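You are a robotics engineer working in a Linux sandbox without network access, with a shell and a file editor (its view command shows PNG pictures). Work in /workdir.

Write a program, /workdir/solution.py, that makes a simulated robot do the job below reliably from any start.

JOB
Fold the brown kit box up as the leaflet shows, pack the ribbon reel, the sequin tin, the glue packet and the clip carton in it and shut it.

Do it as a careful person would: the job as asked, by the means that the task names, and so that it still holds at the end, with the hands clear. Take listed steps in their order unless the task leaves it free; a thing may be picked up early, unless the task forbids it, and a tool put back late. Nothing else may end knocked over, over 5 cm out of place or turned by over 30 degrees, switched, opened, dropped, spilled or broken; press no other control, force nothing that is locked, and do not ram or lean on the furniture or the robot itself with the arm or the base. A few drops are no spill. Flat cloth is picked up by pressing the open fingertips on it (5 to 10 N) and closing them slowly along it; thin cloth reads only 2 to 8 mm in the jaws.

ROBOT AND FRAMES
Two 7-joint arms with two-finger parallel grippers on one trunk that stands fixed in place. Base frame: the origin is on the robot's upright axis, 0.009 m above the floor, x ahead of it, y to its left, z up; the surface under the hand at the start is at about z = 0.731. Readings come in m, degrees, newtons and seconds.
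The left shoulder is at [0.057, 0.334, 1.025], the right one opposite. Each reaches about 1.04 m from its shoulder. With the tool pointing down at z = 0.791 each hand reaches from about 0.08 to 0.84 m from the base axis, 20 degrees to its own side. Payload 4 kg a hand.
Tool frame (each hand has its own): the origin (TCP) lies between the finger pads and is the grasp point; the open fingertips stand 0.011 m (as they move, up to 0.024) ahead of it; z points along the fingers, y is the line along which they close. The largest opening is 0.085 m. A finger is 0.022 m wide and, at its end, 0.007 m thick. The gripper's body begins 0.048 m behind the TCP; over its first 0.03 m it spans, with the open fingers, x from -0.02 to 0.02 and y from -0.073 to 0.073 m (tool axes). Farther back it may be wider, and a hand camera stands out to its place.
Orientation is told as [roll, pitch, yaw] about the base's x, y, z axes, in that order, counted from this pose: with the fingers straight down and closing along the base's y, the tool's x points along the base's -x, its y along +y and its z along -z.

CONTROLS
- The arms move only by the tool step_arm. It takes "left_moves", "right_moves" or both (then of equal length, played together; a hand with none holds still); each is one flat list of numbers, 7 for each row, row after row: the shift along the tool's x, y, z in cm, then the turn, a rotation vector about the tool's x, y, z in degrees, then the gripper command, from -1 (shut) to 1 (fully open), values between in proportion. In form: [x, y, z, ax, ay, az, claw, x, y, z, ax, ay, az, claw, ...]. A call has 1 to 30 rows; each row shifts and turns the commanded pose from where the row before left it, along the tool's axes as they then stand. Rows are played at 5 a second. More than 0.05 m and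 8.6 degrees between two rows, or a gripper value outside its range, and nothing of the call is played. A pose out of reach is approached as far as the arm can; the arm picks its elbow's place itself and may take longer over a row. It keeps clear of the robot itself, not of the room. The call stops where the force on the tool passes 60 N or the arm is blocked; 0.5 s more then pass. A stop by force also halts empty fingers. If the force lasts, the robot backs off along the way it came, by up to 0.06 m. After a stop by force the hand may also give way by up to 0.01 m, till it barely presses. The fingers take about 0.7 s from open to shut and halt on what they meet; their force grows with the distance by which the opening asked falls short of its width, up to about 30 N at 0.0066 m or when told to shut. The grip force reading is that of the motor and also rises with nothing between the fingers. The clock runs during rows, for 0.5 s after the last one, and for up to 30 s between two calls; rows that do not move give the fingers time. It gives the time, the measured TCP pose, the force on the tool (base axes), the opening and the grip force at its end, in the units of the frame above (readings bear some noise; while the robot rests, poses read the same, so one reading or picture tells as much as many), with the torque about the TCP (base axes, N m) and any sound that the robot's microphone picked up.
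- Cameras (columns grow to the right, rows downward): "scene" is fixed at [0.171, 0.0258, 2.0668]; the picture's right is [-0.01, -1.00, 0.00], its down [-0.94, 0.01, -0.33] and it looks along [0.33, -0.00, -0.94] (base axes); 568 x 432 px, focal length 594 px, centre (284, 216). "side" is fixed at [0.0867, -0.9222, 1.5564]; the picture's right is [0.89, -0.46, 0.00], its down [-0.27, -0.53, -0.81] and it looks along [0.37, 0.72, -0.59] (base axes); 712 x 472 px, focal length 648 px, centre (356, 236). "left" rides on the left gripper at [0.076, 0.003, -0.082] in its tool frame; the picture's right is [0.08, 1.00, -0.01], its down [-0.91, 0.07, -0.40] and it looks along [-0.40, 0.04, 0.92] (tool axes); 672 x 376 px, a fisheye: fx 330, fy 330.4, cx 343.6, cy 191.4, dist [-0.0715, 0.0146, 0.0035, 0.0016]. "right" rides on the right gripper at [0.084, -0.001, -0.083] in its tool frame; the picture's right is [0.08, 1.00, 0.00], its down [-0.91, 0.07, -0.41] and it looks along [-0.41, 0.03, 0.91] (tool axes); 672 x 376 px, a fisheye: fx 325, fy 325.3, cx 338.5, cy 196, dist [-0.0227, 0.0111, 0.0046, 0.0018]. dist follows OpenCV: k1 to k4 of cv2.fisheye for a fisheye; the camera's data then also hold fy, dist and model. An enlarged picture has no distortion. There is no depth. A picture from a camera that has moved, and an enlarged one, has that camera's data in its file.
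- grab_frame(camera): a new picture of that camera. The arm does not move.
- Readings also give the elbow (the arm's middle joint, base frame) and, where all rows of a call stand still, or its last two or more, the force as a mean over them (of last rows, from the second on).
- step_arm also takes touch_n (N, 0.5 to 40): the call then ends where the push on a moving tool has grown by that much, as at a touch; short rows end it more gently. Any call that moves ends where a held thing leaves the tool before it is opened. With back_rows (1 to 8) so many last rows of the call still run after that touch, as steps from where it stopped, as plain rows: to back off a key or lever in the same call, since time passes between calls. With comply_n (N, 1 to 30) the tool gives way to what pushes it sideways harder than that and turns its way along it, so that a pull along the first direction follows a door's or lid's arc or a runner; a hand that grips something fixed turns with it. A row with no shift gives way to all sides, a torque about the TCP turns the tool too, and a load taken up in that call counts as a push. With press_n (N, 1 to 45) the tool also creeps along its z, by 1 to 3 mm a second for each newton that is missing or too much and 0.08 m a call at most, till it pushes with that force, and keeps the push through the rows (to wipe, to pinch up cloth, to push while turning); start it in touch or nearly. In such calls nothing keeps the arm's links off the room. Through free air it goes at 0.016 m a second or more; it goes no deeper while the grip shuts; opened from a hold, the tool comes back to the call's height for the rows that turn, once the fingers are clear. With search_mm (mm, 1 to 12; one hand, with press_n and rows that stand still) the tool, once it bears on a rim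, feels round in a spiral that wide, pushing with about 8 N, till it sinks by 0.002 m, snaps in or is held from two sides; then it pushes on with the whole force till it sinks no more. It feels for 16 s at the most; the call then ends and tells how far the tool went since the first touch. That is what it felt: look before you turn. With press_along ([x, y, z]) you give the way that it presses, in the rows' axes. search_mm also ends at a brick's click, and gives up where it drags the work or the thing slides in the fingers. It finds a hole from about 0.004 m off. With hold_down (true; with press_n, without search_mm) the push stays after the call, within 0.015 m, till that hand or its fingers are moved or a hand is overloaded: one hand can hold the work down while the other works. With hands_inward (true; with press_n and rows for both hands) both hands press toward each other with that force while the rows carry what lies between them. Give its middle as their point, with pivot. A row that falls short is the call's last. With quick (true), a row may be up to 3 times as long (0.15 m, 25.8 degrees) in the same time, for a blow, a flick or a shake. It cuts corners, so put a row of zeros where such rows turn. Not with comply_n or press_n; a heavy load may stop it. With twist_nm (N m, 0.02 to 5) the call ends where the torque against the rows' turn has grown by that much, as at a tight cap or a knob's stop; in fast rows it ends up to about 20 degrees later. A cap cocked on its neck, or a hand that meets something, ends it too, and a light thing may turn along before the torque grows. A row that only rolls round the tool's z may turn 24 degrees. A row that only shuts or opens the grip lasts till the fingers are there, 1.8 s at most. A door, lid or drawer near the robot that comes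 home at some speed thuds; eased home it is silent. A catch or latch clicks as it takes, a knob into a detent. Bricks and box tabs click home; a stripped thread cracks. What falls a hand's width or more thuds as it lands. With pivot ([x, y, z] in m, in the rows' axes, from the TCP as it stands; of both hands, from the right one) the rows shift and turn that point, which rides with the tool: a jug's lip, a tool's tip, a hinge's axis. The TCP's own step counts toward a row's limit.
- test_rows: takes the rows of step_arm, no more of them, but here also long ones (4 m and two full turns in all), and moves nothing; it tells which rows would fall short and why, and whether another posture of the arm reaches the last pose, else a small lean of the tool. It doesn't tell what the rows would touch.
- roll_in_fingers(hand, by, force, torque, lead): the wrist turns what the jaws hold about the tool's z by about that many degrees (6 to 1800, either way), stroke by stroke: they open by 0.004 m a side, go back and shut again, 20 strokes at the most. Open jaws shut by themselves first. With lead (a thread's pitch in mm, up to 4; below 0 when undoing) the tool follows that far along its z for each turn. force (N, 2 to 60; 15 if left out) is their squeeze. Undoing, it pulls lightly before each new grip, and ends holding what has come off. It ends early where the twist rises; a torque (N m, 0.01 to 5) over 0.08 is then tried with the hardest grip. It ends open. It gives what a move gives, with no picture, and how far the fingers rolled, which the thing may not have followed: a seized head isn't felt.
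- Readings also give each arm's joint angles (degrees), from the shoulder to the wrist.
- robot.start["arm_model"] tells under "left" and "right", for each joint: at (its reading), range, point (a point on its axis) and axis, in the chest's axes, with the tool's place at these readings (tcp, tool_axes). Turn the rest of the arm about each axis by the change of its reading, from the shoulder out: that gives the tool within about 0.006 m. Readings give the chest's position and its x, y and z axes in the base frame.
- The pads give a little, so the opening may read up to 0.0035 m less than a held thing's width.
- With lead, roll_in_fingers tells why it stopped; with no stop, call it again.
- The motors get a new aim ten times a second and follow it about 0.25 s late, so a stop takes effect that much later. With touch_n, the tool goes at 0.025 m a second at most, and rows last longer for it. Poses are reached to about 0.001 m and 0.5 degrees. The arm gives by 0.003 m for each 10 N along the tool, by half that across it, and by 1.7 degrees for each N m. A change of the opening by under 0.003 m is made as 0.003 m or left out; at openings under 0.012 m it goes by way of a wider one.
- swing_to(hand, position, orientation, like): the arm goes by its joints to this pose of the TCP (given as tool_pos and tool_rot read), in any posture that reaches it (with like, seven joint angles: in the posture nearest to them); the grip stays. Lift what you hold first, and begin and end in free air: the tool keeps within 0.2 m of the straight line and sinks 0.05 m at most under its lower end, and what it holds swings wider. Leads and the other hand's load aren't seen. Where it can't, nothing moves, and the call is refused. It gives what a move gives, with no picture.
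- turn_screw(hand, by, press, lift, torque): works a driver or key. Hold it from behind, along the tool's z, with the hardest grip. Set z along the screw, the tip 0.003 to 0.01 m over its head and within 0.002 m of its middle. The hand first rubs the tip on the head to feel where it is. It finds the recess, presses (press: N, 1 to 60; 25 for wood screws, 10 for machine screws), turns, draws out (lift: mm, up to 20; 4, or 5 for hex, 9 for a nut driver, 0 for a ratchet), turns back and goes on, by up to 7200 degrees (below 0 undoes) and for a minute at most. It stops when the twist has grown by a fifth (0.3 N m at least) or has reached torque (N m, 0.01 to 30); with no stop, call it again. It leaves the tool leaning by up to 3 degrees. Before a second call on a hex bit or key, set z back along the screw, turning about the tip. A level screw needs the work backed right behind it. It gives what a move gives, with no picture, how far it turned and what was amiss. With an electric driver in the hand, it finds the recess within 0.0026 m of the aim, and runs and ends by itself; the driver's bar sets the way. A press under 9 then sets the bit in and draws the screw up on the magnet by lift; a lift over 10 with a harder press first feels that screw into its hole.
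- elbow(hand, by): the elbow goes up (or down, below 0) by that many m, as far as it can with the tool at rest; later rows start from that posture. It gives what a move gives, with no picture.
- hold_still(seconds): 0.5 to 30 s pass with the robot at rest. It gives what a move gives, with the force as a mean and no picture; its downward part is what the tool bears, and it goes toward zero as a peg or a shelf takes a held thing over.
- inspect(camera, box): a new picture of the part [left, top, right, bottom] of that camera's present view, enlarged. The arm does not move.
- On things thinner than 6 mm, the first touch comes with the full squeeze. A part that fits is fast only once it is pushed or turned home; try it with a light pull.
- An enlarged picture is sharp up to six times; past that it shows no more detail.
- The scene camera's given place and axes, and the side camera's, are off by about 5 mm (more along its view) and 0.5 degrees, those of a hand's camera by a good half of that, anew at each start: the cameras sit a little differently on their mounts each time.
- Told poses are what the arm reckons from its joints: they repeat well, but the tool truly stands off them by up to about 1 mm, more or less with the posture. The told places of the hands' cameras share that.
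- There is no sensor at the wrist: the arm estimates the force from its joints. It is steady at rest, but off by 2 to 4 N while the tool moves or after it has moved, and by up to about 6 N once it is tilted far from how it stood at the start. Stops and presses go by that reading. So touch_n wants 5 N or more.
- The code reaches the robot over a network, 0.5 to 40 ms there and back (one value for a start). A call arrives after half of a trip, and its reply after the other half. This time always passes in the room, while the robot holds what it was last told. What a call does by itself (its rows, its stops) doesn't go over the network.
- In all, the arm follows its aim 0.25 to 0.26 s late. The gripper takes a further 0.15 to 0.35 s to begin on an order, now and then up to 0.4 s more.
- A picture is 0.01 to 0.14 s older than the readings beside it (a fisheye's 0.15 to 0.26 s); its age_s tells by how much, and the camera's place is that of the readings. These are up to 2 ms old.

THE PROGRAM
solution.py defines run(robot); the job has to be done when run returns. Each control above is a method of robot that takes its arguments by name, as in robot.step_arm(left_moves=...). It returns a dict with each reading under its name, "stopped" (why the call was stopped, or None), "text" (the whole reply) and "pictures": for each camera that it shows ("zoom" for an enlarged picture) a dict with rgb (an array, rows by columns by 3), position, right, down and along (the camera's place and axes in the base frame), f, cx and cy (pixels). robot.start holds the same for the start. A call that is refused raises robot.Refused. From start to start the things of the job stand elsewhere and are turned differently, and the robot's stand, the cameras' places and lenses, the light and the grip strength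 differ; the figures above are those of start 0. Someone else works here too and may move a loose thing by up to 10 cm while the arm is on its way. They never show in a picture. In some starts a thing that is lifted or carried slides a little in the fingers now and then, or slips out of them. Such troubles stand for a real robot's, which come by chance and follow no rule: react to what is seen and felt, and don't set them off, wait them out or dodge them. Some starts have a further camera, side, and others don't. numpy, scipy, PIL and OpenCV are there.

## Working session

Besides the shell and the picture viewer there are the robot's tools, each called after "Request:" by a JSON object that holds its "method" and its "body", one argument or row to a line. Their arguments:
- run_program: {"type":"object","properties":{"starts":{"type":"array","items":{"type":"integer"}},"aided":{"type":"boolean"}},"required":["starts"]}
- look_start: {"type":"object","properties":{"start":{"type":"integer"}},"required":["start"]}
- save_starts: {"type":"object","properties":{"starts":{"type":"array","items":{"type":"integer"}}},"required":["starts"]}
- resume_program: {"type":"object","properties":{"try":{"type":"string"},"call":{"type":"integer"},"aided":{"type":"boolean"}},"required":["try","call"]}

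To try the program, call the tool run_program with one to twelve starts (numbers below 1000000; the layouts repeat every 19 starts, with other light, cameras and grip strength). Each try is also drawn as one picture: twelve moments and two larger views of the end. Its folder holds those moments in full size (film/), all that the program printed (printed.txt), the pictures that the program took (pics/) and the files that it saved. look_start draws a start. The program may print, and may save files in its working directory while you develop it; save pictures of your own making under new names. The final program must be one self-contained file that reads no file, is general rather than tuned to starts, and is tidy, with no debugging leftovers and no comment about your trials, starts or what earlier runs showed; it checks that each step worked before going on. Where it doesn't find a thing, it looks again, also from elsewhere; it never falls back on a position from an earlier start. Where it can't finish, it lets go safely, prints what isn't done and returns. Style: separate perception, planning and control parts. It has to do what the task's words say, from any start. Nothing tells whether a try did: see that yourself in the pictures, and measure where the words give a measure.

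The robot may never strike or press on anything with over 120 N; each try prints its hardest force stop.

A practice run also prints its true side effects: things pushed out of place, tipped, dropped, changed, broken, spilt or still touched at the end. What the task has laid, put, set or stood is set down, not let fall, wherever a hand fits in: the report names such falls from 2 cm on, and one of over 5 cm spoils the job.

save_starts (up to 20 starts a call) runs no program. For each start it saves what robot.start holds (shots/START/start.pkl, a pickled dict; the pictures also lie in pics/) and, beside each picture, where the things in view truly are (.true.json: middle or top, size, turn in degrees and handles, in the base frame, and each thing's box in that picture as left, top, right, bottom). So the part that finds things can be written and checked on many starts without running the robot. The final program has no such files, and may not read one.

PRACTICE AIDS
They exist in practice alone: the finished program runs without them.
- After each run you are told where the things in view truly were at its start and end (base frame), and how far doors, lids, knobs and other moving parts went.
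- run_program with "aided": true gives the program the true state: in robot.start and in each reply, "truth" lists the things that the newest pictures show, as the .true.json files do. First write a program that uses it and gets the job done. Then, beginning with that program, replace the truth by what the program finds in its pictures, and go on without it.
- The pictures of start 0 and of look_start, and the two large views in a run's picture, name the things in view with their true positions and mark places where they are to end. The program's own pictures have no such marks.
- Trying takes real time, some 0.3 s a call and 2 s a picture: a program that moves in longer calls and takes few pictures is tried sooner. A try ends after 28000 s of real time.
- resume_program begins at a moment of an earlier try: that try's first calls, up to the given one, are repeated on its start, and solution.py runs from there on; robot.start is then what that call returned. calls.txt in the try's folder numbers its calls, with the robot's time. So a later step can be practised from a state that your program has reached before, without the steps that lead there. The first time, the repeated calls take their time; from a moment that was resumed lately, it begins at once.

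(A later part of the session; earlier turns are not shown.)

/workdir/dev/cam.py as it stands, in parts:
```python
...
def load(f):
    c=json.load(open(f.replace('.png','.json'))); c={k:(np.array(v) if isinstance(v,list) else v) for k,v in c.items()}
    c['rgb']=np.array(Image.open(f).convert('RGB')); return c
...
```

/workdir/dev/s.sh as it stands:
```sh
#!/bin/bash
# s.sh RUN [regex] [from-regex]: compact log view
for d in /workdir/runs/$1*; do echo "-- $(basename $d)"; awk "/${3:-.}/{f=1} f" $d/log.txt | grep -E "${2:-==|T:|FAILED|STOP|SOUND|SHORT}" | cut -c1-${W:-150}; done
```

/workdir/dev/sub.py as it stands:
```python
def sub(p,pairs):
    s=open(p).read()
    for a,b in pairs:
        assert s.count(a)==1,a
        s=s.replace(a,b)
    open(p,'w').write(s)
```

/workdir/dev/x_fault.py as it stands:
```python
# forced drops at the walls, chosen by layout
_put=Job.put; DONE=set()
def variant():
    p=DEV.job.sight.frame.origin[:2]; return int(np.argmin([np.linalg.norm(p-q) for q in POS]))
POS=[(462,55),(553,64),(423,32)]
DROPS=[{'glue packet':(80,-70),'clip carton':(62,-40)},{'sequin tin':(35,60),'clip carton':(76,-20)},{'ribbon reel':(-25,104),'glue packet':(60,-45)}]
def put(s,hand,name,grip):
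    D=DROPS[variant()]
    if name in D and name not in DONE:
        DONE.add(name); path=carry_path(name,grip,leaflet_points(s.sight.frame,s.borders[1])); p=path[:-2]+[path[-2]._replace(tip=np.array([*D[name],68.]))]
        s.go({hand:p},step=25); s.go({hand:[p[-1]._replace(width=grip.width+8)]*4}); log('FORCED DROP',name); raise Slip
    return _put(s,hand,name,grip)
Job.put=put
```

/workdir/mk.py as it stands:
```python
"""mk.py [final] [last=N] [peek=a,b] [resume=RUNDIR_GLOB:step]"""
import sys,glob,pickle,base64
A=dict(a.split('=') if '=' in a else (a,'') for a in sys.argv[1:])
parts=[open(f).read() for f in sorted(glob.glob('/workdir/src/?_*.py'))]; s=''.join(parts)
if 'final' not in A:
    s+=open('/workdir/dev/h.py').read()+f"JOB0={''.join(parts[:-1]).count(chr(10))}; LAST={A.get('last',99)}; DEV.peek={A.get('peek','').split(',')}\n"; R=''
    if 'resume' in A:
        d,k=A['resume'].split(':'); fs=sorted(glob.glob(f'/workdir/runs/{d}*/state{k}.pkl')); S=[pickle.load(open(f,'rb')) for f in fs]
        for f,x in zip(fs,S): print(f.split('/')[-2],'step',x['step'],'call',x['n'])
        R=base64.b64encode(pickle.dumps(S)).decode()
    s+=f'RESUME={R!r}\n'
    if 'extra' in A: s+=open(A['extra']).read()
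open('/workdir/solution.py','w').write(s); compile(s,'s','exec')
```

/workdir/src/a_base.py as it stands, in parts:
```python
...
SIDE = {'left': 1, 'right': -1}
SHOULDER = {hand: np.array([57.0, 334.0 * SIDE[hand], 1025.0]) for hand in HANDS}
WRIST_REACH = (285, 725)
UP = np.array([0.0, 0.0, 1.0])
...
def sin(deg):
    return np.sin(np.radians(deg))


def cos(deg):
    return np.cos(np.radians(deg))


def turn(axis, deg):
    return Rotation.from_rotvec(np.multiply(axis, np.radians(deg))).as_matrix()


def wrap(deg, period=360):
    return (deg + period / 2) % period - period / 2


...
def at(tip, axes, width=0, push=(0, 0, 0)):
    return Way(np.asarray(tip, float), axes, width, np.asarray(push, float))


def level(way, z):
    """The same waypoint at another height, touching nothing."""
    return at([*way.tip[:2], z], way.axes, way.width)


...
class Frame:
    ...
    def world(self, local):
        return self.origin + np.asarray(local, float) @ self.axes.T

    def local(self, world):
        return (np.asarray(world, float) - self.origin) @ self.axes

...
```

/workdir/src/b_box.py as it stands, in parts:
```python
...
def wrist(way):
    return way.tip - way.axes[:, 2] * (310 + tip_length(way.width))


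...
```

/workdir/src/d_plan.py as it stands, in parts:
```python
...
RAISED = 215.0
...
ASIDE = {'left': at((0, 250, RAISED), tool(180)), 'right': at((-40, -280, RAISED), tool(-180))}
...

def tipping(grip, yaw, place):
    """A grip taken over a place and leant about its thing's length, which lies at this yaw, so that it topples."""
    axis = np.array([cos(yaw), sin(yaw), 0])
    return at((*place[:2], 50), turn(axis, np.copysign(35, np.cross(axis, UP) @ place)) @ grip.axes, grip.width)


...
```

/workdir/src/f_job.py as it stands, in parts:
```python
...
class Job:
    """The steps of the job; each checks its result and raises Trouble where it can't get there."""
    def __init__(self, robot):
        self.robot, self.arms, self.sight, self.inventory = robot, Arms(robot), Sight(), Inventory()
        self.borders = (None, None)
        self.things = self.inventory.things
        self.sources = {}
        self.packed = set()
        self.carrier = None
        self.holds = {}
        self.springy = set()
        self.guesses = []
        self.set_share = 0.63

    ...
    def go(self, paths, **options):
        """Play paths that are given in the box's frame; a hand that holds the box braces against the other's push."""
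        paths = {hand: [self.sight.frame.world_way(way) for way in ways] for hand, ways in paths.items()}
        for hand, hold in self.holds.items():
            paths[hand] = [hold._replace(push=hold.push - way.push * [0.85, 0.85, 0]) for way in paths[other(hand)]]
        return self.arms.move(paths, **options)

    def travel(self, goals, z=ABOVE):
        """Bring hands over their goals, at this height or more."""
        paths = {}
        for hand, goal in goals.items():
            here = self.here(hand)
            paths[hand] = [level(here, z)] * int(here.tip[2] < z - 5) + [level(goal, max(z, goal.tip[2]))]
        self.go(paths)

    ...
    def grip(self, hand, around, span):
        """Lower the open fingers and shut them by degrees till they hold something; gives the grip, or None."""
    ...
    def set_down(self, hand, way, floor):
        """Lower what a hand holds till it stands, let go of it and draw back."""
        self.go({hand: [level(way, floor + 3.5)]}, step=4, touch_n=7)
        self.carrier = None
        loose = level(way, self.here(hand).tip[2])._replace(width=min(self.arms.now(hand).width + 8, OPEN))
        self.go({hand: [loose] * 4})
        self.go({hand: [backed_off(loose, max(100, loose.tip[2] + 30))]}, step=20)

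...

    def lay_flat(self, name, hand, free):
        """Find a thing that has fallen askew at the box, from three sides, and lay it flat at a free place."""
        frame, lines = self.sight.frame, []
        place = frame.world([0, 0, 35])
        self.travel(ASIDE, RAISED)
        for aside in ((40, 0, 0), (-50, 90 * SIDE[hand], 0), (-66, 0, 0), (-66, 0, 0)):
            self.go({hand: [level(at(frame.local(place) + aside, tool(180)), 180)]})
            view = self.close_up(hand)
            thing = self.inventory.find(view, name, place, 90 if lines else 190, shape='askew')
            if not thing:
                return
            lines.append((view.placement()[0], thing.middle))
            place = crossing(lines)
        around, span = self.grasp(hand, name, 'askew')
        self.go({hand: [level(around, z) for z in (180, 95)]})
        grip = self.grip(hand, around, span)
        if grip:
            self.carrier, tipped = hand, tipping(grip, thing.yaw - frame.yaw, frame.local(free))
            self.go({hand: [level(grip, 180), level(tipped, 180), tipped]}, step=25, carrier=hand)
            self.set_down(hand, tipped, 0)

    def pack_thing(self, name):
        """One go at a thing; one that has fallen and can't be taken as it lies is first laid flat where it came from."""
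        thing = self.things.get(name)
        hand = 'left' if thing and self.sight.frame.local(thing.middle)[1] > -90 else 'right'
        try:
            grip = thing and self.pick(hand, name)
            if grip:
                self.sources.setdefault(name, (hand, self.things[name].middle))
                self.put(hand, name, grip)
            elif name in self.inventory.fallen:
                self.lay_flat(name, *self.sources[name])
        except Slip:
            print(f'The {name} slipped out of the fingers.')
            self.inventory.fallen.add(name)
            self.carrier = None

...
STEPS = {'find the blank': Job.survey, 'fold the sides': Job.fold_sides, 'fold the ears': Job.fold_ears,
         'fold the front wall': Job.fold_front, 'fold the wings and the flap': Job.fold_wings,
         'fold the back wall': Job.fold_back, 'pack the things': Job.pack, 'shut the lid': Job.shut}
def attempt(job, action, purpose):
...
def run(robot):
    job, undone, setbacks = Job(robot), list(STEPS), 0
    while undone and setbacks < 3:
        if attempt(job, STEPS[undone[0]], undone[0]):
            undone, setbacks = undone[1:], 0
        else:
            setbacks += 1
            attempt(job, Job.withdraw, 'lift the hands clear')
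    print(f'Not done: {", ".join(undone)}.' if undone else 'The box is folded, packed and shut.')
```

```bash
cd /workdir && W=190 dev/s.sh 065_start13 "." "FORCED DROP glue" | head -130
```

```text
-- 065_start13
FORCED DROP glue packet
#329 overview:68 |l -180,437,268 |r 88,-569,270
  #330 fit 0.96 462.0,54.7,-14.9 
  #330 scene glue packet: 520.9,-36.2,76.0,51.8,41.2 err 0.9,-1.2,-0.0,2.8,2.2
#331 pick:355 |r -40,-280,214
#332 pick:356 |l 81,-100,215 w=50.3 g=0
#333 pick:358 |l 82,-100,90 w=50.3 g=0
  #335 left glue packet: 514.2,-53.6,74.7,68.3,54.3 err -5.8,-18.6,-1.3,19.3,15.3
#336 pick:363 |l 79,-88,81 w=63.3 g=0
#337 pick:364 |l 79.1,-89.1,47.3 w=63.6 g=0 STOP in row 9 (left hand): the force on the tool changed by as 
#338 lay_flat:401 |l 0,252,214
#339 lay_flat:403 |r 41,0,179
#341 lay_flat:404 right T: K=36
  #341 right glue packet: 509.8,-42.4,75.7,57.7,45.1 err -10.2,-7.4,-0.3,8.7,6.1 ASKEW z=35 true 80,-69,60 tilt 5
#342 lay_flat:403 |r 23,-168,180
  #344 right glue packet: 518.8,-19.3,76.0,56.7,44.8 err -1.2,15.7,-0.0,7.7,5.8 ASKEW z=35 true 80,-69,60 tilt 5
#345 lay_flat:403 |r 12,-68,181
  #347 right glue packet: 518.5,-34.5,75.5,49.0,39.0 err -1.5,0.5,-0.5,-0.0,0.0 ASKEW z=67 true 80,-69,60 tilt 5
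  #350 right glue packet: 518.5,-34.5,75.6,49.2,39.5 err -1.5,0.5,-0.4,0.2,0.5 ASKEW z=67 true 80,-69,60 tilt 5
#351 lay_flat:411 |r 78,-68,94 w=55.1 g=0
#352 grip:346 |r 78.8,-68.9,59.6 w=55.1 g=0
#353 grip:348 |r 78.8,-68.8,59.6 w=41.1 g=0
#354 grip:348 |r 78.8,-68.9,59.3 w=39.2 g=3
#356 lay_flat:415 |r 7,-461,181 w=38.9 g=18 SHORT right: row 22 (row 22: joint 4 at its end (1 is at the shoulder); short by 0.008 m and 1.0 degrees)
#357 lay_flat:415 |r 8,-469,183 w=38.9 g=18 SHORT right: row 1 (row 1: joint 4 at its end (1 is at the shoulder); short by 0.009 m and 1.0 degrees)
#358 lay_flat:415 |r 7,-471,183 w=38.9 g=18 SHORT right: row 1 (row 1: joint 4 at its end (1 is at the shoulder); short by 0.022 m and 2.0 degrees)
#359 lay_flat:415 |r 7,-476,184 w=38.9 g=18 SHORT right: row 1 (row 1: joint 4 at its end (1 is at the shoulder); short by 0.019 m and 2.0 degrees)
#360 lay_flat:415 |r 7,-480,185 w=38.9 g=18 SHORT right: row 1 (row 1: joint 4 at its end (1 is at the shoulder); short by 0.017 m and 2.0 degrees)
#361 lay_flat:415 |r 8,-483,185 w=38.9 g=17 SHORT right: row 1 (row 1: joint 4 at its end (1 is at the shoulder); short by 0.016 m and 2.0 degrees)
#362 lay_flat:415 |r 7,-486,186 w=38.9 g=18 SHORT right: row 1 (row 1: joint 4 at its end (1 is at the shoulder); short by 0.015 m and 2.0 degrees)
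#363 lay_flat:415 |r 7,-489,187 w=38.9 g=18 SHORT right: row 1 (row 1: joint 4 at its end (1 is at the shoulder); short by 0.013 m and 2.0 degrees)
#364 lay_flat:415 |r 6,-491,187 w=38.9 g=18 SHORT right: row 1 (row 1: joint 4 at its end (1 is at the shoulder); short by 0.012 m and 2.0 degrees)
#365 lay_flat:415 |r 6,-494,188 w=38.9 g=18 SHORT right: row 1 (row 1: joint 4 at its end (1 is at the shoulder); short by 0.011 m and 2.0 degrees)
#366 lay_flat:415 SHORT right: row 1 (row 1: joint 4 at its end (1 is at the shoulder); short by 0.024 m and 3.0 degrees)
#367 lay_flat:415 |r 7,-498,187 w=38.9 g=18 SHORT right: row 1 (row 1: joint 4 at its end (1 is at the shoulder); short by 0.021 m and 2.0 degrees)
FAILED Trouble('a path could not be followed') 
#368 set_down:376 |r 7,-498,185 w=38.9 g=18 SHORT right: row 2 (row 2: joint 4 at its end (1 is at the shoulder); short by 0.005 m and 0.0 degrees)
#369 set_down:376 |r 8,-498,184 w=38.9 g=18 SHORT right: row 2 (row 2: joint 4 at its end (1 is at the shoulder); short by 0.005 m and 1.0 degrees)
#370 set_down:376 |r 8,-499,182 w=38.9 g=18 SHORT right: row 2 (row 2: joint 4 at its end (1 is at the shoulder); short by 0.004 m and 0.0 degrees)
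#371 set_down:376 |r 10,-499,178 w=38.9 g=18 SHORT right: row 4 (row 4: joint 4 at its end (1 is at the shoulder); short by 0.005 m and 0.0 degrees)
#372 set_down:376 |r 10,-499,175 w=38.9 g=17 SHORT right: row 2 (row 2: joint 4 at its end (1 is at the shoulder); short by 0.006 m and 1.0 degrees)
#373 set_down:376 SHORT right: row 2 (row 2: joint 4 at its end (1 is at the shoulder); short by 0.005 m and 1.0 degrees)
#374 set_down:376 |r 12,-499,172 w=38.9 g=18 SHORT right: row 5 (row 5: joint 4 at its end (1 is at the shoulder); short by 0.006 m and 0.0 degrees)
#375 set_down:376 |r 12,-500,170 w=38.9 g=18 SHORT right: row 2 (row 2: joint 4 at its end (1 is at the shoulder); short by 0.006 m and 1.0 degrees)
#376 set_down:376 |r 13,-500,167 w=38.9 g=18 SHORT right: row 5 (row 5: joint 4 at its end (1 is at the shoulder); short by 0.006 m and 1.0 degrees)
#377 set_down:376 SHORT right: row 1 (row 1: joint 4 at its end (1 is at the shoulder); short by 0.003 m and 0.0 degrees)
#378 set_down:376 SHORT right: row 1 (row 1: joint 4 at its end (1 is at the shoulder); short by 0.003 m and 0.0 degrees)
#379 set_down:376 SHORT right: row 3 (row 3: joint 4 at its end (1 is at the shoulder); short by 0.003 m and 0.0 degrees)
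== 6 pack the things call 379 t=631
#380 overview:68 |l -177,439,268 |r 89,-569,272 w=35.5 g=32 SOUND crack
#381 overview:69 scene T: F=61
  #381 fit 0.83 462.5,55.6,-15.0 
  #381 scene clip carton: 434.3,-456.2,-70.3,54.8,35.4 err 0.3,4.8,0.7,3.8,2.4
  #381 scene glue packet: none
#382 pick:355 |r -40,-281,216 w=35.5 g=32
#383 pick:356 |l 78,-96,214 w=49.2 g=0
#384 pick:358 |l 78,-97,89 w=49.2 g=0
  #386 left glue packet: none
#387 lay_flat:401 |l 1,252,214
#388 lay_flat:403 |r 38,-0,178 w=35.5 g=32
  #390 right glue packet: 386.5,136.0,-33.7,70.3,16.0 err -110.5,95.0,-19.7,21.3,-23.0 ASKEW z=35 true 38,-2,179 tilt 5
#391 lay_flat:403 |r -144,-31,180 w=35.5 g=32
  #393 right glue packet: none ASKEW z=35 true -143,-31,180 tilt 5
#394 overview:68 |l -177,440,268 |r 90,-569,270 w=35.5 g=32
  #395 fit 0.83 462.5,55.7,-15.0 
  #395 scene glue packet: none
#396 seek:337 |l 40,263,213
  #398 left glue packet: none
#399 seek:337 |r 40,-420,215 w=35.5 g=32
  #401 right glue packet: none
#402 seek:337 |l 40,4,215
  #404 left glue packet: 294.6,78.3,-11.3,43.6,18.2 err -98.4,443.3,2.7,-5.4,-20.8
#405 pick:355 |r -40,-281,215 w=35.5 g=32
#406 pick:356 |l -197,-15,213 w=34.0 g=0
#407 pick:358 |l -196,-16,88 w=34.0 g=0
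  #409 left glue packet: none
#410 lay_flat:401 |l -0,251,212
#411 lay_flat:403 |r 38,-0,179 w=35.5 g=31
  #413 right glue packet: 386.6,135.8,-33.1,72.2,15.7 err -110.4,94.8,-19.1,23.2,-23.3 ASKEW z=35 true 38,-2,179 tilt 5
#414 lay_flat:403 |r -145,-30,179 w=35.5 g=31
  #416 right glue packet: none ASKEW z=35 true -145,-30,180 tilt 5
#417 overview:68 |l -178,440,267 |r 90,-568,271 w=35.5 g=31
  #418 fit 0.83 462.4,55.6,-15.0 
  #418 scene glue packet: none
#419 seek:337 |l 40,262,212
  #421 left glue packet: none
#422 seek:337 |r 41,-421,215 w=35.5 g=32
  #424 right glue packet: none
#425 seek:337 |l 39,2,213
  #427 left glue packet: 300.0,76.9,-11.3,57.6,18.4 err -93.0,442.9,2.7,8.6,-20.6
#428 pick:355 |r -41,-282,215 w=35.5 g=32
#429 pick:356 |l -191,-16,212 w=34.8 g=0
#430 pick:358 |l -191,-16,87 w=34.8 g=0
  #432 left glue packet: none
#433 lay_flat:401 |l 0,253,212
#434 lay_flat:403 |r 38,-0,179 w=35.5 g=32
  #436 right glue packet: 385.3,135.6,-33.7,70.9,16.2 err -111.7,94.6,-19.7,21.9,-22.8 ASKEW z=35 true 38,-2,180 tilt 5
#437 lay_flat:403 |r -146,-32,180 w=35.5 g=32
  #439 right glue packet: none ASKEW z=35 true -146,-31,180 tilt 5
#440 overview:68 |l -178,440,267 |r 89,-568,270 w=35.5 g=31
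  #441 fit 0.82 462.4,55.7,-15.0 
  #441 scene glue packet: none
#442 seek:337 |l 39,263,213
  #444 left glue packet: none
#445 seek:337 |r 40,-419,215 w=35.5 g=31
  #447 right glue packet: none
#448 seek:337 |l 40,4,213
  #450 left glue packet: 291.2,78.8,-12.7,42.0,19.9 err -101.8,442.8,1.3,-7.0,-19.1
#451 pick:355 |r -41,-282,215 w=35.5 g=31
#452 pick:356 |l -201,-15,212 w=35.9 g=0
#453 pick:358 |l -200,-15,87 w=35.9 g=0
  #455 left glue packet: none
#456 lay_flat:401 |l -0,252,213
#457 lay_flat:403 |r 36,-0,178 w=35.5 g=31
  #459 right glue packet: 385.3,135.5,-33.7,71.1,16.0 err -110.7,93.5,-19.7,22.1,-23.0 ASKEW z=35 true 37,-1,178 tilt 5
#460 lay_flat:403 |r -147,-31,180 w=35.5 g=31
  #462 right glue packet: none ASKEW z=35 true -147,-31,180 tilt 5
#463 overview:68 |l -177,441,267 |r 89,-567,270 w=35.5 g=31
  #464 fit 0.83 462.4,55.7,-15.0 
  #464 scene glue packet: none
#465 seek:337 |l 40,263,212
  #467 left glue packet: none
#468 seek:337 |r 41,-420,214 w=35.5 g=32
  #470 right glue packet: none
#471 seek:337 |l 39,3,212
  #473 left glue packet: 292.9,79.4,-11.3,43.8,19.7 err -99.1,445.4,2.7,-5.2,-19.3
#474 pick:355 |r -41,-281,215 w=35.2 g=32
#475 pick:356 |l -200,-14,213 w=35.9 g=0
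#476 pick:358 |l -200,-14,88 w=35.9 g=0
```

View /workdir/runs/065_start13/film.png

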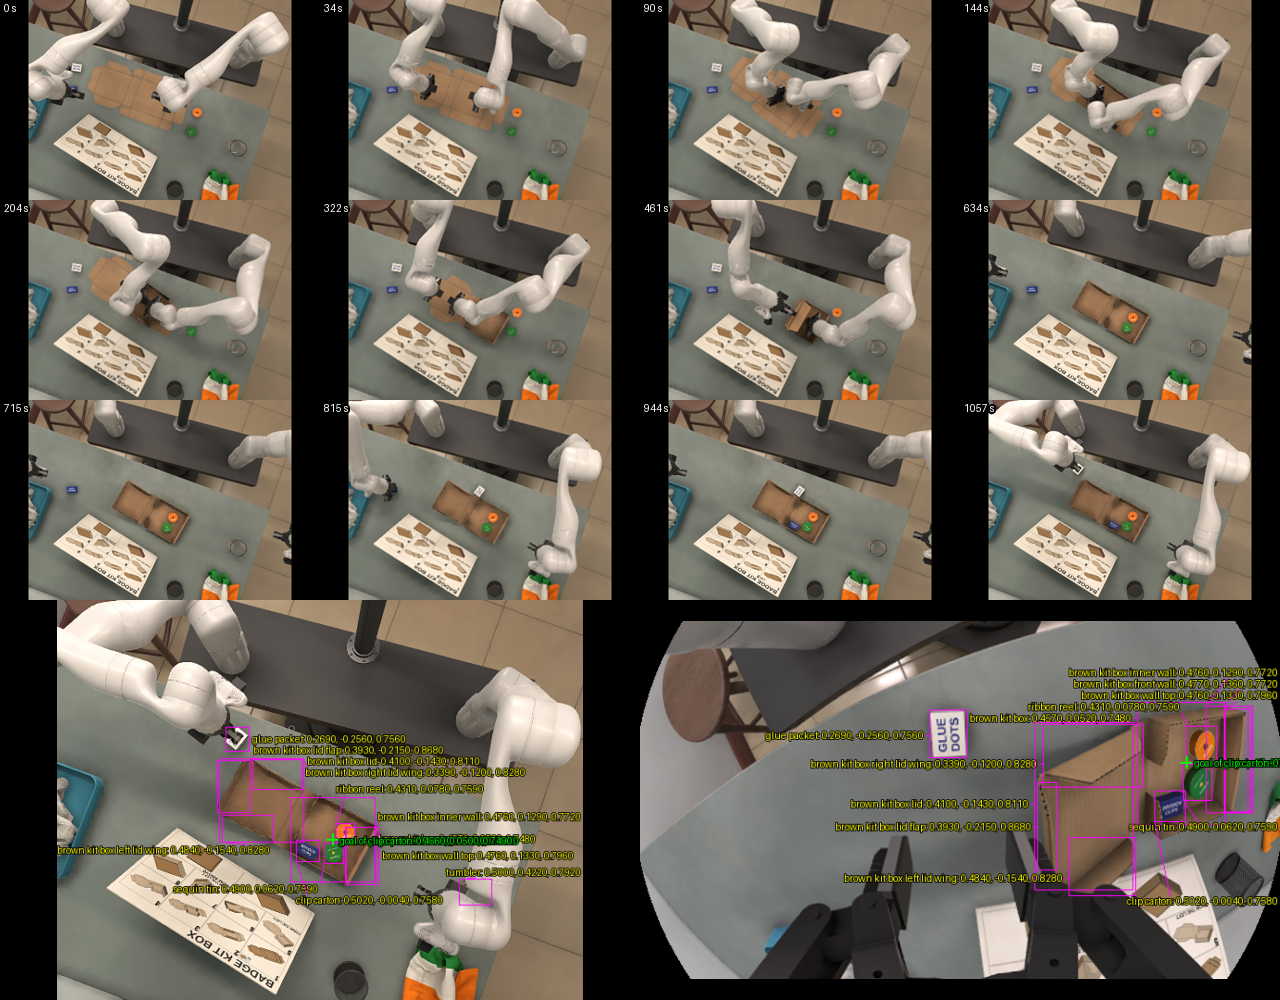

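```bash
cd /workdir && W=170 dev/s.sh 065_start13 "." "FORCED DROP clip" | grep -v "overview\|seek" | tail -62
```

```text
#607 lay_flat:403 |r 40,-0,181
  #609 right clip carton: 506.9,0.2,76.0,50.4,33.7 err 3.9,1.2,1.0,-0.6,0.7 ASKEW z=35 true 55,-41,12 tilt 0
#610 lay_flat:403 |r 8,-129,181
  #612 right clip carton: 502.8,-8.0,75.3,51.3,33.8 err -0.2,-7.0,0.3,0.3,0.8 ASKEW z=35 true 55,-41,12 tilt 0
#613 lay_flat:403 |r -12,-42,181
  #615 right clip carton: 501.8,-1.3,76.0,52.8,34.9 err -1.2,-0.3,1.0,1.8,1.9 ASKEW z=16 true 55,-41,12 tilt 0
  #618 right clip carton: 501.8,-1.1,75.1,51.8,34.3 err -1.2,-0.1,0.1,0.8,1.3 ASKEW z=16 true 55,-41,12 tilt 0
#619 lay_flat:411 |r 54,-42,96 w=60.7 g=0
#620 grip:346 |r 53.9,-41.0,41.3 w=60.7 g=0 STOP in row 14 (right hand): the force on the tool changed by a
  #622 fit 0.83 459.7,55.5,-15.2 
  #622 scene clip carton: 503.1,-1.7,74.1,53.0,36.3 err 0.1,-0.7,-0.9,2.0,3.3
#623 pick:355 |r -38,-281,215
#624 pick:356 |l 55,-9,215 w=44.8 g=0
#625 pick:358 |l 56,-9,91 w=45.1 g=0
  #627 left clip carton: 503.2,-0.1,76.0,51.4,34.2 err 0.2,0.9,1.0,0.4,1.2
#628 pick:363 |l 54,-37,80 w=44.8 g=0
#629 pick:364 |l 55.8,-37.6,49.5 w=42.5 g=0 STOP in row 9 (left hand): the force on the tool changed by as 
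#630 lay_flat:401 |l 0,251,215 |r -39,-281,216
#631 lay_flat:403 |r 40,-0,181
  #633 right clip carton: 506.5,0.6,75.1,50.2,33.7 err 4.5,1.6,0.1,-0.8,0.7 ASKEW z=35 true 54,-41,12 tilt 0
#634 lay_flat:403 |r 8,-127,181
  #636 right clip carton: 502.3,-7.9,76.0,51.6,33.4 err 0.3,-6.9,1.0,0.6,0.4 ASKEW z=35 true 54,-41,12 tilt 0
#637 lay_flat:403 |r -13,-40,180
  #639 right clip carton: 501.5,-0.9,76.0,52.6,34.9 err -0.5,0.1,1.0,1.6,1.9 ASKEW z=15 true 54,-41,12 tilt 0
  #642 right clip carton: 501.4,-0.9,76.0,52.4,34.7 err -0.6,0.1,1.0,1.4,1.7 ASKEW z=15 true 54,-41,12 tilt 0
#643 lay_flat:411 |r 54,-41,97 w=62.2 g=0
#644 grip:346 |r 53.2,-41.0,41.6 w=62.2 g=0 STOP in row 14 (right hand): the force on the tool changed by a
#645 check_contents:446 |r -39,-281,215
#646 check_contents:447 |l -10,-9,139
#648 check_contents:448 left T: S+=90
  #648 left ribbon reel: 434.4,83.2,-90.0,42.7,42.7 err 0.4,1.2,0.0,-4.3,-4.3
  #648 left sequin tin: 491.9,64.7,-90.0,49.7,49.7 err -0.1,-0.3,0.0,-2.3,-2.3
  #648 left glue packet: 327.8,-18.6,-23.6,47.3,34.6 err 2.8,2.4,-0.6,-1.7,-4.4
  #648 left clip carton: 502.4,0.7,76.0,51.6,33.9 err 0.4,1.7,1.0,0.6,0.9
FAILED Trouble('not seen in the box: glue packet') 
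#649 withdraw:511 |l -9,-8,214
== 6 pack the things call 650 t=1019
  #652 fit 0.83 458.9,55.7,-15.1 
  #652 scene glue packet: 324.7,-21.1,-23.2,49.2,36.1 err -0.3,-0.1,-0.2,0.2,-2.9
#653 pick:355 |l 0,250,213
#654 pick:356 |r -82,-110,216 w=45.1 g=0
#655 pick:358 |r -82,-111,91 w=45.1 g=0
  #657 right glue packet: 323.7,-20.8,-23.6,49.5,35.5 err -1.3,0.2,-0.6,0.5,-3.5
#658 pick:363 |r -113,-106,81 w=45.1 g=0
#659 pick:364 |r -112.4,-105.6,41.6 w=45.1 g=0
  #661 right glue packet: 320.9,-19.8,-23.2,55.6,36.5 err -4.1,1.2,-0.2,6.6,-2.5
#662 grip:346 |r -113.9,-106.0,3.9 w=45.1 g=0
#663 grip:348 |r -114.0,-106.0,3.8 w=37.4 g=0
#664 grip:348 |r -114.1,-105.9,4.7 w=35.5 g=8
#665 put:386 |r -111.2,-349.7,32.5 w=35.5 g=8 SHORT right: row 13 (row 13: joint 4 at its end (1 is at the shoulder); short by 0.026 m and 0.0 degrees)
FAILED Trouble('a pose was out of reach') 
#666 set_down:376 |r -109.7,-348.4,22.7 w=35.5 g=8 SHORT right: row 4 (row 4: joint 4 at its end (1 is at the shoulder); short by 0.005 m and 0.0 degrees)
#667 set_down:376 |r -108.9,-348.1,18.1 w=35.5 g=7 SHORT right: row 3 (row 3: joint 4 at its end (1 is at the shoulder); short by 0.005 m and 1.0 degrees)
#668 set_down:376 |r -109.1,-348.1,14.7 w=35.5 g=8 SHORT right: row 2 (row 2: joint 4 at its end (1 is at the shoulder); short by 0.005 m and 1.0 degrees)
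#669 set_down:376 |r -108.9,-347.9,12.1 w=35.5 g=8 SHORT right: row 2 (row 2: joint 4 at its end (1 is at the shoulder); short by 0.003 m and 0.0 degrees)
#670 set_down:376 |r -108.4,-348.0,10.5 w=35.5 g=7 SHORT right: row 2 (row 2: joint 4 at its end (1 is at the shoulder); short by 0.004 m and 1.0 degrees)
#671 set_down:376 |r -108.7,-347.2,9.1 w=35.5 g=7 SHORT right: row 1 (row 1: joint 4 at its end (1 is at the shoulder); short by 0.003 m and 1.0 degrees)
#672 set_down:376 |r -108.5,-347.8,7.0 w=35.5 g=8
#673 set_down:379 |r -108.2,-347.4,10.1 w=44.0 g=0
#674 set_down:380 |r -106,-346,103 w=44.0 g=0
#676 withdraw:511 |r -98,-341,219 w=44.0 g=0
== end t=1057
```

```bash
cd /workdir && python3 - <<'E'
import json,glob,numpy as np
for s in range(19):
    f=glob.glob(f'shots/{s}/pics/*scene*.true.json')[0]
    T=json.load(open(f))
    T=T if isinstance(T,list) else T.get('things',T)
    d={t['name']:t for t in T}
    print(s,[(n[:4],np.round(np.array(d[n]['centre'][:2])*1000).astype(int).tolist()) for n in ('brown kit box','ribbon reel','sequin tin','glue packet','clip carton') if n in d])
E
```

```text
0 [('brow', [594, 102]), ('ribb', [512, 345]), ('sequ', [617, 333]), ('glue', [485, -352]), ('clip', [649, -341])]
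1 [('brow', [425, 105]), ('ribb', [437, 362]), ('sequ', [529, 384]), ('glue', [398, -291]), ('clip', [497, -324])]
2 [('brow', [464, 129]), ('ribb', [392, 374]), ('sequ', [503, 413]), ('glue', [439, -256]), ('clip', [590, -278])]
3 [('brow', [509, 63]), ('ribb', [453, 348]), ('sequ', [614, 291]), ('glue', [398, -414]), ('clip', [515, -374])]
4 [('brow', [480, 219]), ('ribb', [449, 468]), ('sequ', [593, 451]), ('glue', [513, -182]), ('clip', [595, -218])]
5 [('brow', [566, 78]), ('ribb', [589, 318]), ('sequ', [649, 340]), ('glue', [446, -397]), ('clip', [590, -331])]
6 [('brow', [571, 144]), ('ribb', [495, 440]), ('sequ', [611, 382]), ('glue', [430, -262]), ('clip', [603, -318])]
7 [('brow', [478, 134]), ('ribb', [378, 349]), ('sequ', [514, 401]), ('glue', [433, -349]), ('clip', [496, -291])]
8 [('brow', [495, 39]), ('ribb', [504, 297]), ('sequ', [570, 335]), ('glue', [510, -346]), ('clip', [681, -387])]
9 [('brow', [525, 90]), ('ribb', [485, 348]), ('sequ', [612, 324]), ('glue', [431, -283]), ('clip', [517, -340])]
10 [('brow', [458, 40]), ('ribb', [376, 302]), ('sequ', [474, 297]), ('glue', [438, -360]), ('clip', [518, -384])]
11 [('brow', [513, 107]), ('ribb', [486, 347]), ('sequ', [589, 344]), ('glue', [527, -273]), ('clip', [693, -331])]
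12 [('brow', [586, 27]), ('ribb', [523, 307]), ('sequ', [608, 289]), ('glue', [522, -372]), ('clip', [608, -402])]
13 [('brow', [373, -49]), ('ribb', [380, 196]), ('sequ', [483, 193]), ('glue', [317, -467]), ('clip', [434, -461])]
14 [('brow', [609, 18]), ('ribb', [469, 292]), ('sequ', [599, 257]), ('glue', [537, -398]), ('clip', [656, -409])]
15 [('brow', [503, 14]), ('ribb', [410, 281]), ('sequ', [520, 280]), ('glue', [389, -439]), ('clip', [532, -380])]
16 [('brow', [540, 69]), ('ribb', [492, 365]), ('sequ', [595, 346]), ('glue', [557, -316]), ('clip', [718, -345])]
17 [('brow', [443, 17]), ('ribb', [374, 291]), ('sequ', [505, 226]), ('glue', [392, -389]), ('clip', [492, -356])]
18 [('brow', [434, 99]), ('ribb', [403, 329]), ('sequ', [537, 410]), ('glue', [438, -278]), ('clip', [544, -301])]
```

```bash
cd /workdir
python3 - <<'E'
exec(open('dev/sub.py').read())
sub('src/d_plan.py',[('''def tipping(grip, yaw, place):
    """A grip taken over a place and leant about its thing's length, which lies at this yaw, so that it topples."""
    axis = np.array([cos(yaw), sin(yaw), 0])
    return at((*place[:2], 50), turn(axis, np.copysign(35, np.cross(axis, UP) @ place)) @ grip.axes, grip.width)
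''','''def tipping(grip, thing, place, frame):
    """The left hand's grip taken over a place and leant about its thing's length, so that the thing topples."""
    u, v, _ = frame.local(place)
    axes = turn(UP, wrap(frame.yaw - thing.yaw, 180)) @ grip.axes
    return min((at((u, v, 50), turn([1, 0, 0], lean) @ axes, grip.width) for lean in (-35, 35)),
               key=lambda way: abs(np.linalg.norm(frame.world(wrist(way)) - SHOULDER['left']) - np.mean(WRIST_REACH)))
''')])
sub('src/f_job.py',[("        self.sources = {}\n","        self.free_place = None\n"),
('''    def lay_flat(self, name, hand, free):
        """Find a thing that has fallen askew at the box, from three sides, and lay it flat at a free place."""
        frame, lines = self.sight.frame, []
        place = frame.world([0, 0, 35])
        self.travel(ASIDE, RAISED)
        for aside in ((40, 0, 0), (-50, 90 * SIDE[hand], 0), (-66, 0, 0), (-66, 0, 0)):
''','''    def lay_flat(self, name):
        """Find a thing that has fallen askew at the box, from three sides, and lay it flat at a free place."""
        hand, frame, lines = 'left', self.sight.frame, []
        place = frame.world([0, 0, 35])
        self.travel(ASIDE, RAISED)
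        for aside in ((40, 0, 0), (-50, 90, 0), (-66, 0, 0), (-66, 0, 0)):
'''),
('''            self.carrier, tipped = hand, tipping(grip, thing.yaw - frame.yaw, frame.local(free))
            self.go({hand: [level(grip, 180), level(tipped, 180), tipped]}, step=25, carrier=hand)
            self.set_down(hand, tipped, 0)
''','''            self.carrier, tipped = hand, tipping(grip, thing, self.free_place, frame)
            self.go({hand: [level(grip, 110), level(tipped, 110), tipped]}, step=25, carrier=hand)
            self.set_down(hand, tipped, 0)
        elif np.all(np.abs(frame.local(place)) < [70, 70, 28]):
            self.packed.add(name)
'''),
('''is first laid flat where it came from."""''','''is first laid flat."""'''),
('''                self.sources.setdefault(name, (hand, self.things[name].middle))
''','''                if self.free_place is None:
                    self.free_place = self.things[name].middle
'''),
("self.lay_flat(name, *self.sources[name])","self.lay_flat(name)"),
('''            attempt(job, Job.withdraw, 'lift the hands clear')
''','''            if not any(attempt(job, Job.withdraw, 'lift the hands clear') for _ in range(6)):
                break
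''')])
E
cat >> dev/x_fault.py <<'E'
_pack=STEPS['pack the things']
def pack(job):
    v=variant()
    if v and not DONE:
        n=list(DROPS[v])[0]; DONE.add(n); job.inventory.fallen.add(n); job.free_place=np.array([(0,0,0),(504,297,760),(376,302,760)][v],float); job.things.pop(n,None)
    return _pack(job)
STEPS['pack the things']=pack
E
python3 mk.py resume=057:6 extra=dev/x_fault.py
```

```text
057_start10 step 6 call 292
057_start13 step 6 call 264
057_start8 step 6 call 307
```

Request:
{"method": "resume_program", "body": {
  "try": "057_start8",
  "call": 307,
  "aided": true
}}

```text
start 8: the program ran to its end; ended at 760 s after 148 calls; force stops 0; side effects: clip carton was let fall 4 cm into its place; picture: runs/066_start8/film.png
truly, at the start (base frame, m): brown kit box middle [0.495, 0.039, 0.74], turned 172.0 degrees; ribbon reel middle [0.504, 0.297, 0.748], turned -71.0 degrees; brown kit box inside top [0.494, 0.037, 0.742], turned 172.0 degrees; sequin tin middle [0.57, 0.335, 0.749], turned -51.0 degrees; glue packet middle [0.51, -0.346, 0.749], turned -110.0 degrees; clip carton middle [0.681, -0.387, 0.748], turned -143.0 degrees; brown kit box left lid wing middle [0.56, -0.192, 0.74], turned to 0.0 degrees (shut 90.0, open 0.0); brown kit box lid middle [0.466, -0.176, 0.74], turned to -0.0 degrees (shut 90.0, open 0.0); brown kit box inner wall middle [0.517, 0.202, 0.74], turned to 0.0 degrees (shut 90.0, open 0.0); brown kit box wall top middle [0.513, 0.175, 0.74], turned to -0.0 degrees (shut 90.0, open 0.0); brown kit box back wall middle [0.48, -0.071, 0.74], turned to -0.0 degrees (shut 90.0, open 0.0); brown kit box left back ear middle [0.585, -0.085, 0.74], turned to 0.0 degrees (shut 90.0, open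 0.0); brown kit box front wall middle [0.509, 0.148, 0.74], turned to -0.0 degrees (shut 90.0, open 0.0); brown kit box lid flap middle [0.453, -0.276, 0.74], turned to 0.0 degrees (shut 90.0, open 0.0); brown kit box right front ear middle [0.405, 0.164, 0.74], turned to -0.0 degrees (shut 90.0, open 0.0); brown kit box right lid wing middle [0.371, -0.166, 0.74], turned to 0.0 degrees (shut 90.0, open 0.0)
truly, at the end (base frame, m): brown kit box middle [0.552, 0.072, 0.74], turned 178.0 degrees; ribbon reel middle [0.52, 0.092, 0.751], turned -57.0 degrees; brown kit box inside top [0.552, 0.07, 0.742], turned 178.0 degrees; sequin tin middle [0.58, 0.094, 0.752], turned 85.0 degrees; glue packet middle [0.521, 0.032, 0.752], turned -93.0 degrees; clip carton middle [0.599, 0.041, 0.751], turned -94.0 degrees; brown kit box wall top middle [0.555, 0.156, 0.788], turned to 90.5 degrees (shut 90.0, open 0.0); brown kit box front wall middle [0.555, 0.159, 0.765], turned to 89.4 degrees (shut 90.0, open 0.0); brown kit box inner wall middle [0.555, 0.152, 0.765], turned to 88.6 degrees (shut 90.0, open 0.0); brown kit box lid flap middle [0.555, 0.148, 0.762], turned to 86.8 degrees (shut 90.0, open 0.0); brown kit box right front ear middle [0.502, 0.157, 0.765], turned to 89.6 degrees (shut 90.0, open 0.0); brown kit box left front ear middle [0.607, 0.154, 0.765], turned to 89.6 degrees (shut 90.0, open 0.0); brown kit box lid middle [0.552, 0.066, 0.785], turned to 93.2 degrees (shut 90.0, open 0.0); brown kit box right lid wing middle [0.477, 0.071, 0.767], turned to 97.8 degrees (shut 90.0, open 0.0); brown kit box right side middle [0.47, 0.075, 0.765], turned to 89.5 degrees (shut 90.0, open 0.0); brown kit box left side middle [0.633, 0.069, 0.765], turned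 to 89.5 degrees (shut 90.0, open 0.0)
truly, parts that move: brown kit box left lid wing turns from 90 (shut) to 0 (open) degrees: 0 at the start, 0 to 164.1 on the way, 87.8 at the end; brown kit box lid turns from 90 (shut) to 0 (open) degrees: -0 at the start, -0.1 to 93.2 on the way, 93.2 at the end; brown kit box inner wall turns from 90 (shut) to 0 (open) degrees: 0 at the start, 0 to 119.2 on the way, 88.6 at the end; brown kit box wall top turns from 90 (shut) to 0 (open) degrees: -0 at the start, -0.1 to 91.3 on the way, 90.5 at the end; brown kit box back wall turns from 90 (shut) to 0 (open) degrees: -0 at the start, -0.1 to 90.5 on the way, 89.1 at the end; brown kit box left back ear turns from 90 (shut) to 0 (open) degrees: 0 at the start, -9.3 to 152 on the way, 89.5 at the end; brown kit box front wall turns from 90 (shut) to 0 (open) degrees: -0 at the start, -0.1 to 92.3 on the way, 89.4 at the end; brown kit box lid flap turns from 90 (shut) to 0 (open) degrees: 0 at the start, 0 to 107.9 on the way, 86.8 at the end
The clip carton slipped out of the fingers.
The box is folded, packed and shut.
```

Request:
{"method": "resume_program", "body": {
  "try": "057_start10",
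  "call": 292,
  "aided": true
}}

```text
start 10: the program ran to its end; ended at 898 s after 235 calls; force stops 0; side effects: none; picture: runs/067_start10/film.png
truly, at the start (base frame, m): brown kit box middle [0.458, 0.04, 0.735], turned -169.0 degrees; ribbon reel middle [0.376, 0.302, 0.742], turned -94.0 degrees; brown kit box inside top [0.459, 0.039, 0.737], turned -169.0 degrees; sequin tin middle [0.474, 0.297, 0.744], turned -74.0 degrees; glue packet middle [0.438, -0.36, 0.744], turned -56.0 degrees; clip carton middle [0.518, -0.384, 0.742], turned -125.0 degrees; brown kit box left front ear middle [0.541, 0.17, 0.735], turned to -0.0 degrees (shut 90.0, open 0.0); brown kit box wall top middle [0.433, 0.176, 0.735], turned to -0.0 degrees (shut 90.0, open 0.0); brown kit box front wall middle [0.438, 0.149, 0.735], turned to -0.0 degrees (shut 90.0, open 0.0); brown kit box inner wall middle [0.428, 0.203, 0.735], turned to 0.0 degrees (shut 90.0, open 0.0); brown kit box left side middle [0.562, 0.06, 0.735], turned to 0.0 degrees (shut 90.0, open 0.0); brown kit box right front ear middle [0.334, 0.131, 0.735], turned to -0.0 degrees (shut 90.0, open 0.0); brown kit box lid middle [0.498, -0.172, 0.735], turned to 0.0 degrees (shut 90.0, open 0.0); brown kit box lid flap middle [0.517, -0.271, 0.735], turned to 0.0 degrees (shut 90.0, open 0.0); brown kit box left lid wing middle [0.593, -0.158, 0.735], turned to 0.0 degrees (shut 90.0, open 0.0); box leaflet middle [0.734, 0.018, 0.866], turned -84.0 degrees
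truly, at the end (base frame, m): brown kit box middle [0.357, 0.012, 0.735], turned -171.0 degrees; ribbon reel middle [0.302, 0.028, 0.745], turned 148.0 degrees; brown kit box inside top [0.357, 0.01, 0.737], turned -171.0 degrees; sequin tin middle [0.354, 0.034, 0.747], turned -53.0 degrees; glue packet middle [0.333, -0.033, 0.747], turned 98.0 degrees; clip carton middle [0.518, -0.384, 0.742], turned -125.0 degrees; brown kit box lid flap middle [0.4, -0.251, 0.864], turned to 61.3 degrees (shut 90.0, open 0.0); brown kit box right lid wing middle [0.314, -0.188, 0.821], turned to 96.6 degrees (shut 90.0, open 0.0); brown kit box lid middle [0.389, -0.182, 0.803], turned to -2.1 degrees (shut 90.0, open 0.0); brown kit box left lid wing middle [0.461, -0.164, 0.821], turned to 99.2 degrees (shut 90.0, open 0.0); brown kit box right back ear middle [0.317, -0.081, 0.759], turned to 85.7 degrees (shut 90.0, open 0.0); brown kit box right side middle [0.277, -0.001, 0.759], turned to 89.4 degrees (shut 90.0, open 0.0); brown kit box wall top middle [0.344, 0.095, 0.783], turned to 90.2 degrees (shut 90.0, open 0.0); brown kit box left back ear middle [0.425, -0.064, 0.759], turned to 84.9 degrees (shut 90.0, open 0.0); brown kit box back wall middle [0.374, -0.093, 0.748], turned to 32.9 degrees (shut 90.0, open 0.0); brown kit box left side middle [0.438, 0.025, 0.759], turned to 89.4 degrees (shut 90.0, open 0.0)
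truly, parts that move: brown kit box left front ear turns from 90 (shut) to 0 (open) degrees: -0 at the start, -9.7 to 152.8 on the way, 89.6 at the end; brown kit box wall top turns from 90 (shut) to 0 (open) degrees: -0 at the start, -0.1 to 91.4 on the way, 90.2 at the end; brown kit box front wall turns from 90 (shut) to 0 (open) degrees: -0 at the start, -0.1 to 93.3 on the way, 89.4 at the end; brown kit box inner wall turns from 90 (shut) to 0 (open) degrees: 0 at the start, 0 to 120.4 on the way, 88.9 at the end; brown kit box left side turns from 90 (shut) to 0 (open) degrees: 0 at the start, 0 to 139.2 on the way, 89.4 at the end; brown kit box right front ear turns from 90 (shut) to 0 (open) degrees: -0 at the start, -7.7 to 158.2 on the way, 89.6 at the end; brown kit box lid turns from 90 (shut) to 0 (open) degrees: 0 at the start, -2.1 to 11 on the way, -2.1 at the end; brown kit box lid flap turns from 90 (shut) to 0 (open) degrees: 0 at the start, 0 to 106 on the way, 61.3 at the end
The glue packet slipped out of the fingers.
Could not pack the things: the box is not seen as it should be.
The glue packet slipped out of the fingers.
Could not pack the things: the box is not seen as it should be.
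Could not pack the things: the box is not seen as it should be.
Not done: pack the things, shut the lid.
```

Request:
{"method": "resume_program", "body": {
  "try": "057_start13",
  "call": 264,
  "aided": true
}}

```text
start 13: the program crashed; ended at 1342 s after 637 calls; force stops 0; side effects: none; picture: runs/068_start13/film.png
truly, at the start (base frame, m): brown kit box middle [0.373, -0.049, 0.748], turned 175.0 degrees; ribbon reel middle [0.38, 0.196, 0.756], turned -91.0 degrees; brown kit box inside top [0.373, -0.05, 0.749], turned 175.0 degrees; sequin tin middle [0.483, 0.193, 0.756], turned -134.0 degrees; glue packet middle [0.317, -0.467, 0.756], turned -84.0 degrees; clip carton middle [0.434, -0.461, 0.755], turned -71.0 degrees; brown kit box front wall middle [0.382, 0.062, 0.748], turned to -0.0 degrees (shut 90.0, open 0.0); brown kit box wall top middle [0.384, 0.089, 0.748], turned to -0.0 degrees (shut 90.0, open 0.0); brown kit box inner wall middle [0.386, 0.116, 0.748], turned to 0.0 degrees (shut 90.0, open 0.0); brown kit box right front ear middle [0.277, 0.072, 0.748], turned to -0.0 degrees (shut 90.0, open 0.0); brown kit box left front ear middle [0.487, 0.055, 0.748], turned to -0.0 degrees (shut 90.0, open 0.0); brown kit box right side middle [0.267, -0.04, 0.748], turned to 0.0 degrees (shut 90.0, open 0.0); brown kit box left side middle [0.478, -0.057, 0.748], turned to 0.0 degrees (shut 90.0, open 0.0); brown kit box left lid wing middle [0.45, -0.275, 0.748], turned to 0.0 degrees (shut 90.0, open 0.0); brown kit box lid flap middle [0.347, -0.365, 0.748], turned to 0.0 degrees (shut 90.0, open 0.0); brown kit box back wall middle [0.364, -0.159, 0.748], turned to -0.0 degrees (shut 90.0, open 0.0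)
truly, at the end (base frame, m): brown kit box middle [0.395, 0.063, 0.748], turned 166.0 degrees; ribbon reel middle [0.368, 0.09, 0.759], turned -61.0 degrees; brown kit box inside top [0.395, 0.062, 0.749], turned 166.0 degrees; sequin tin middle [0.43, 0.073, 0.759], turned -59.0 degrees; glue packet middle [0.384, 0.203, 0.756], turned -15.0 degrees; clip carton middle [0.447, 0.009, 0.758], turned 76.0 degrees; tumbler middle [0.5, 0.422, 0.792], turned -113.0 degrees; white t-shirt middle [0.594, -0.68, 0.785], its own corners (two of the hem, then the upper outer ends) [[0.6, -0.618, 0.752], [0.598, -0.681, 0.752], [0.497, -0.71, 0.752], [0.676, -0.638, 0.752]], the middle of its top edge [0.583, -0.77, 0.754], 19% lying open; laundry tray middle [0.588, -0.678, 0.775], turned -95.0 degrees; brown kit box lid flap middle [0.332, -0.184, 0.89], turned to 62.4 degrees (shut 90.0, open 0.0); brown kit box left lid wing middle [0.422, -0.133, 0.841], turned to 98.1 degrees (shut 90.0, open 0.0); flag middle [0.725, 0.405, 0.765], its own corners [[0.69, 0.332, 0.751], [0.668, 0.431, 0.747], [0.679, 0.496, 0.747], [0.817, 0.363, 0.748]], 36% lying open
truly, parts that move: brown kit box front wall turns from 90 (shut) to 0 (open) degrees: -0 at the start, -0 to 89.4 on the way, 89.4 at the end; brown kit box wall top turns from 90 (shut) to 0 (open) degrees: -0 at the start, -0 to 90.6 on the way, 90.5 at the end; brown kit box inner wall turns from 90 (shut) to 0 (open) degrees: 0 at the start, 0 to 88.6 on the way, 88.6 at the end; brown kit box right front ear turns from 90 (shut) to 0 (open) degrees: -0 at the start, -0 to 89.6 on the way, 89.6 at the end; brown kit box left front ear turns from 90 (shut) to 0 (open) degrees: -0 at the start, -0 to 89.6 on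 the way, 89.6 at the end; brown kit box right side turns from 90 (shut) to 0 (open) degrees: 0 at the start, 0 to 89.5 on the way, 89.4 at the end; brown kit box left side turns from 90 (shut) to 0 (open) degrees: 0 at the start, 0 to 90 on the way, 90 at the end; brown kit box left lid wing turns from 90 (shut) to 0 (open) degrees: 0 at the start, 0 to 98.1 on the way, 98.1 at the end
The glue packet slipped out of the fingers.
The clip carton slipped out of the fingers.
Could not pack the things: the box is not seen as it should be.
Could not pack the things: the box is not seen as it should be.
call budget
```

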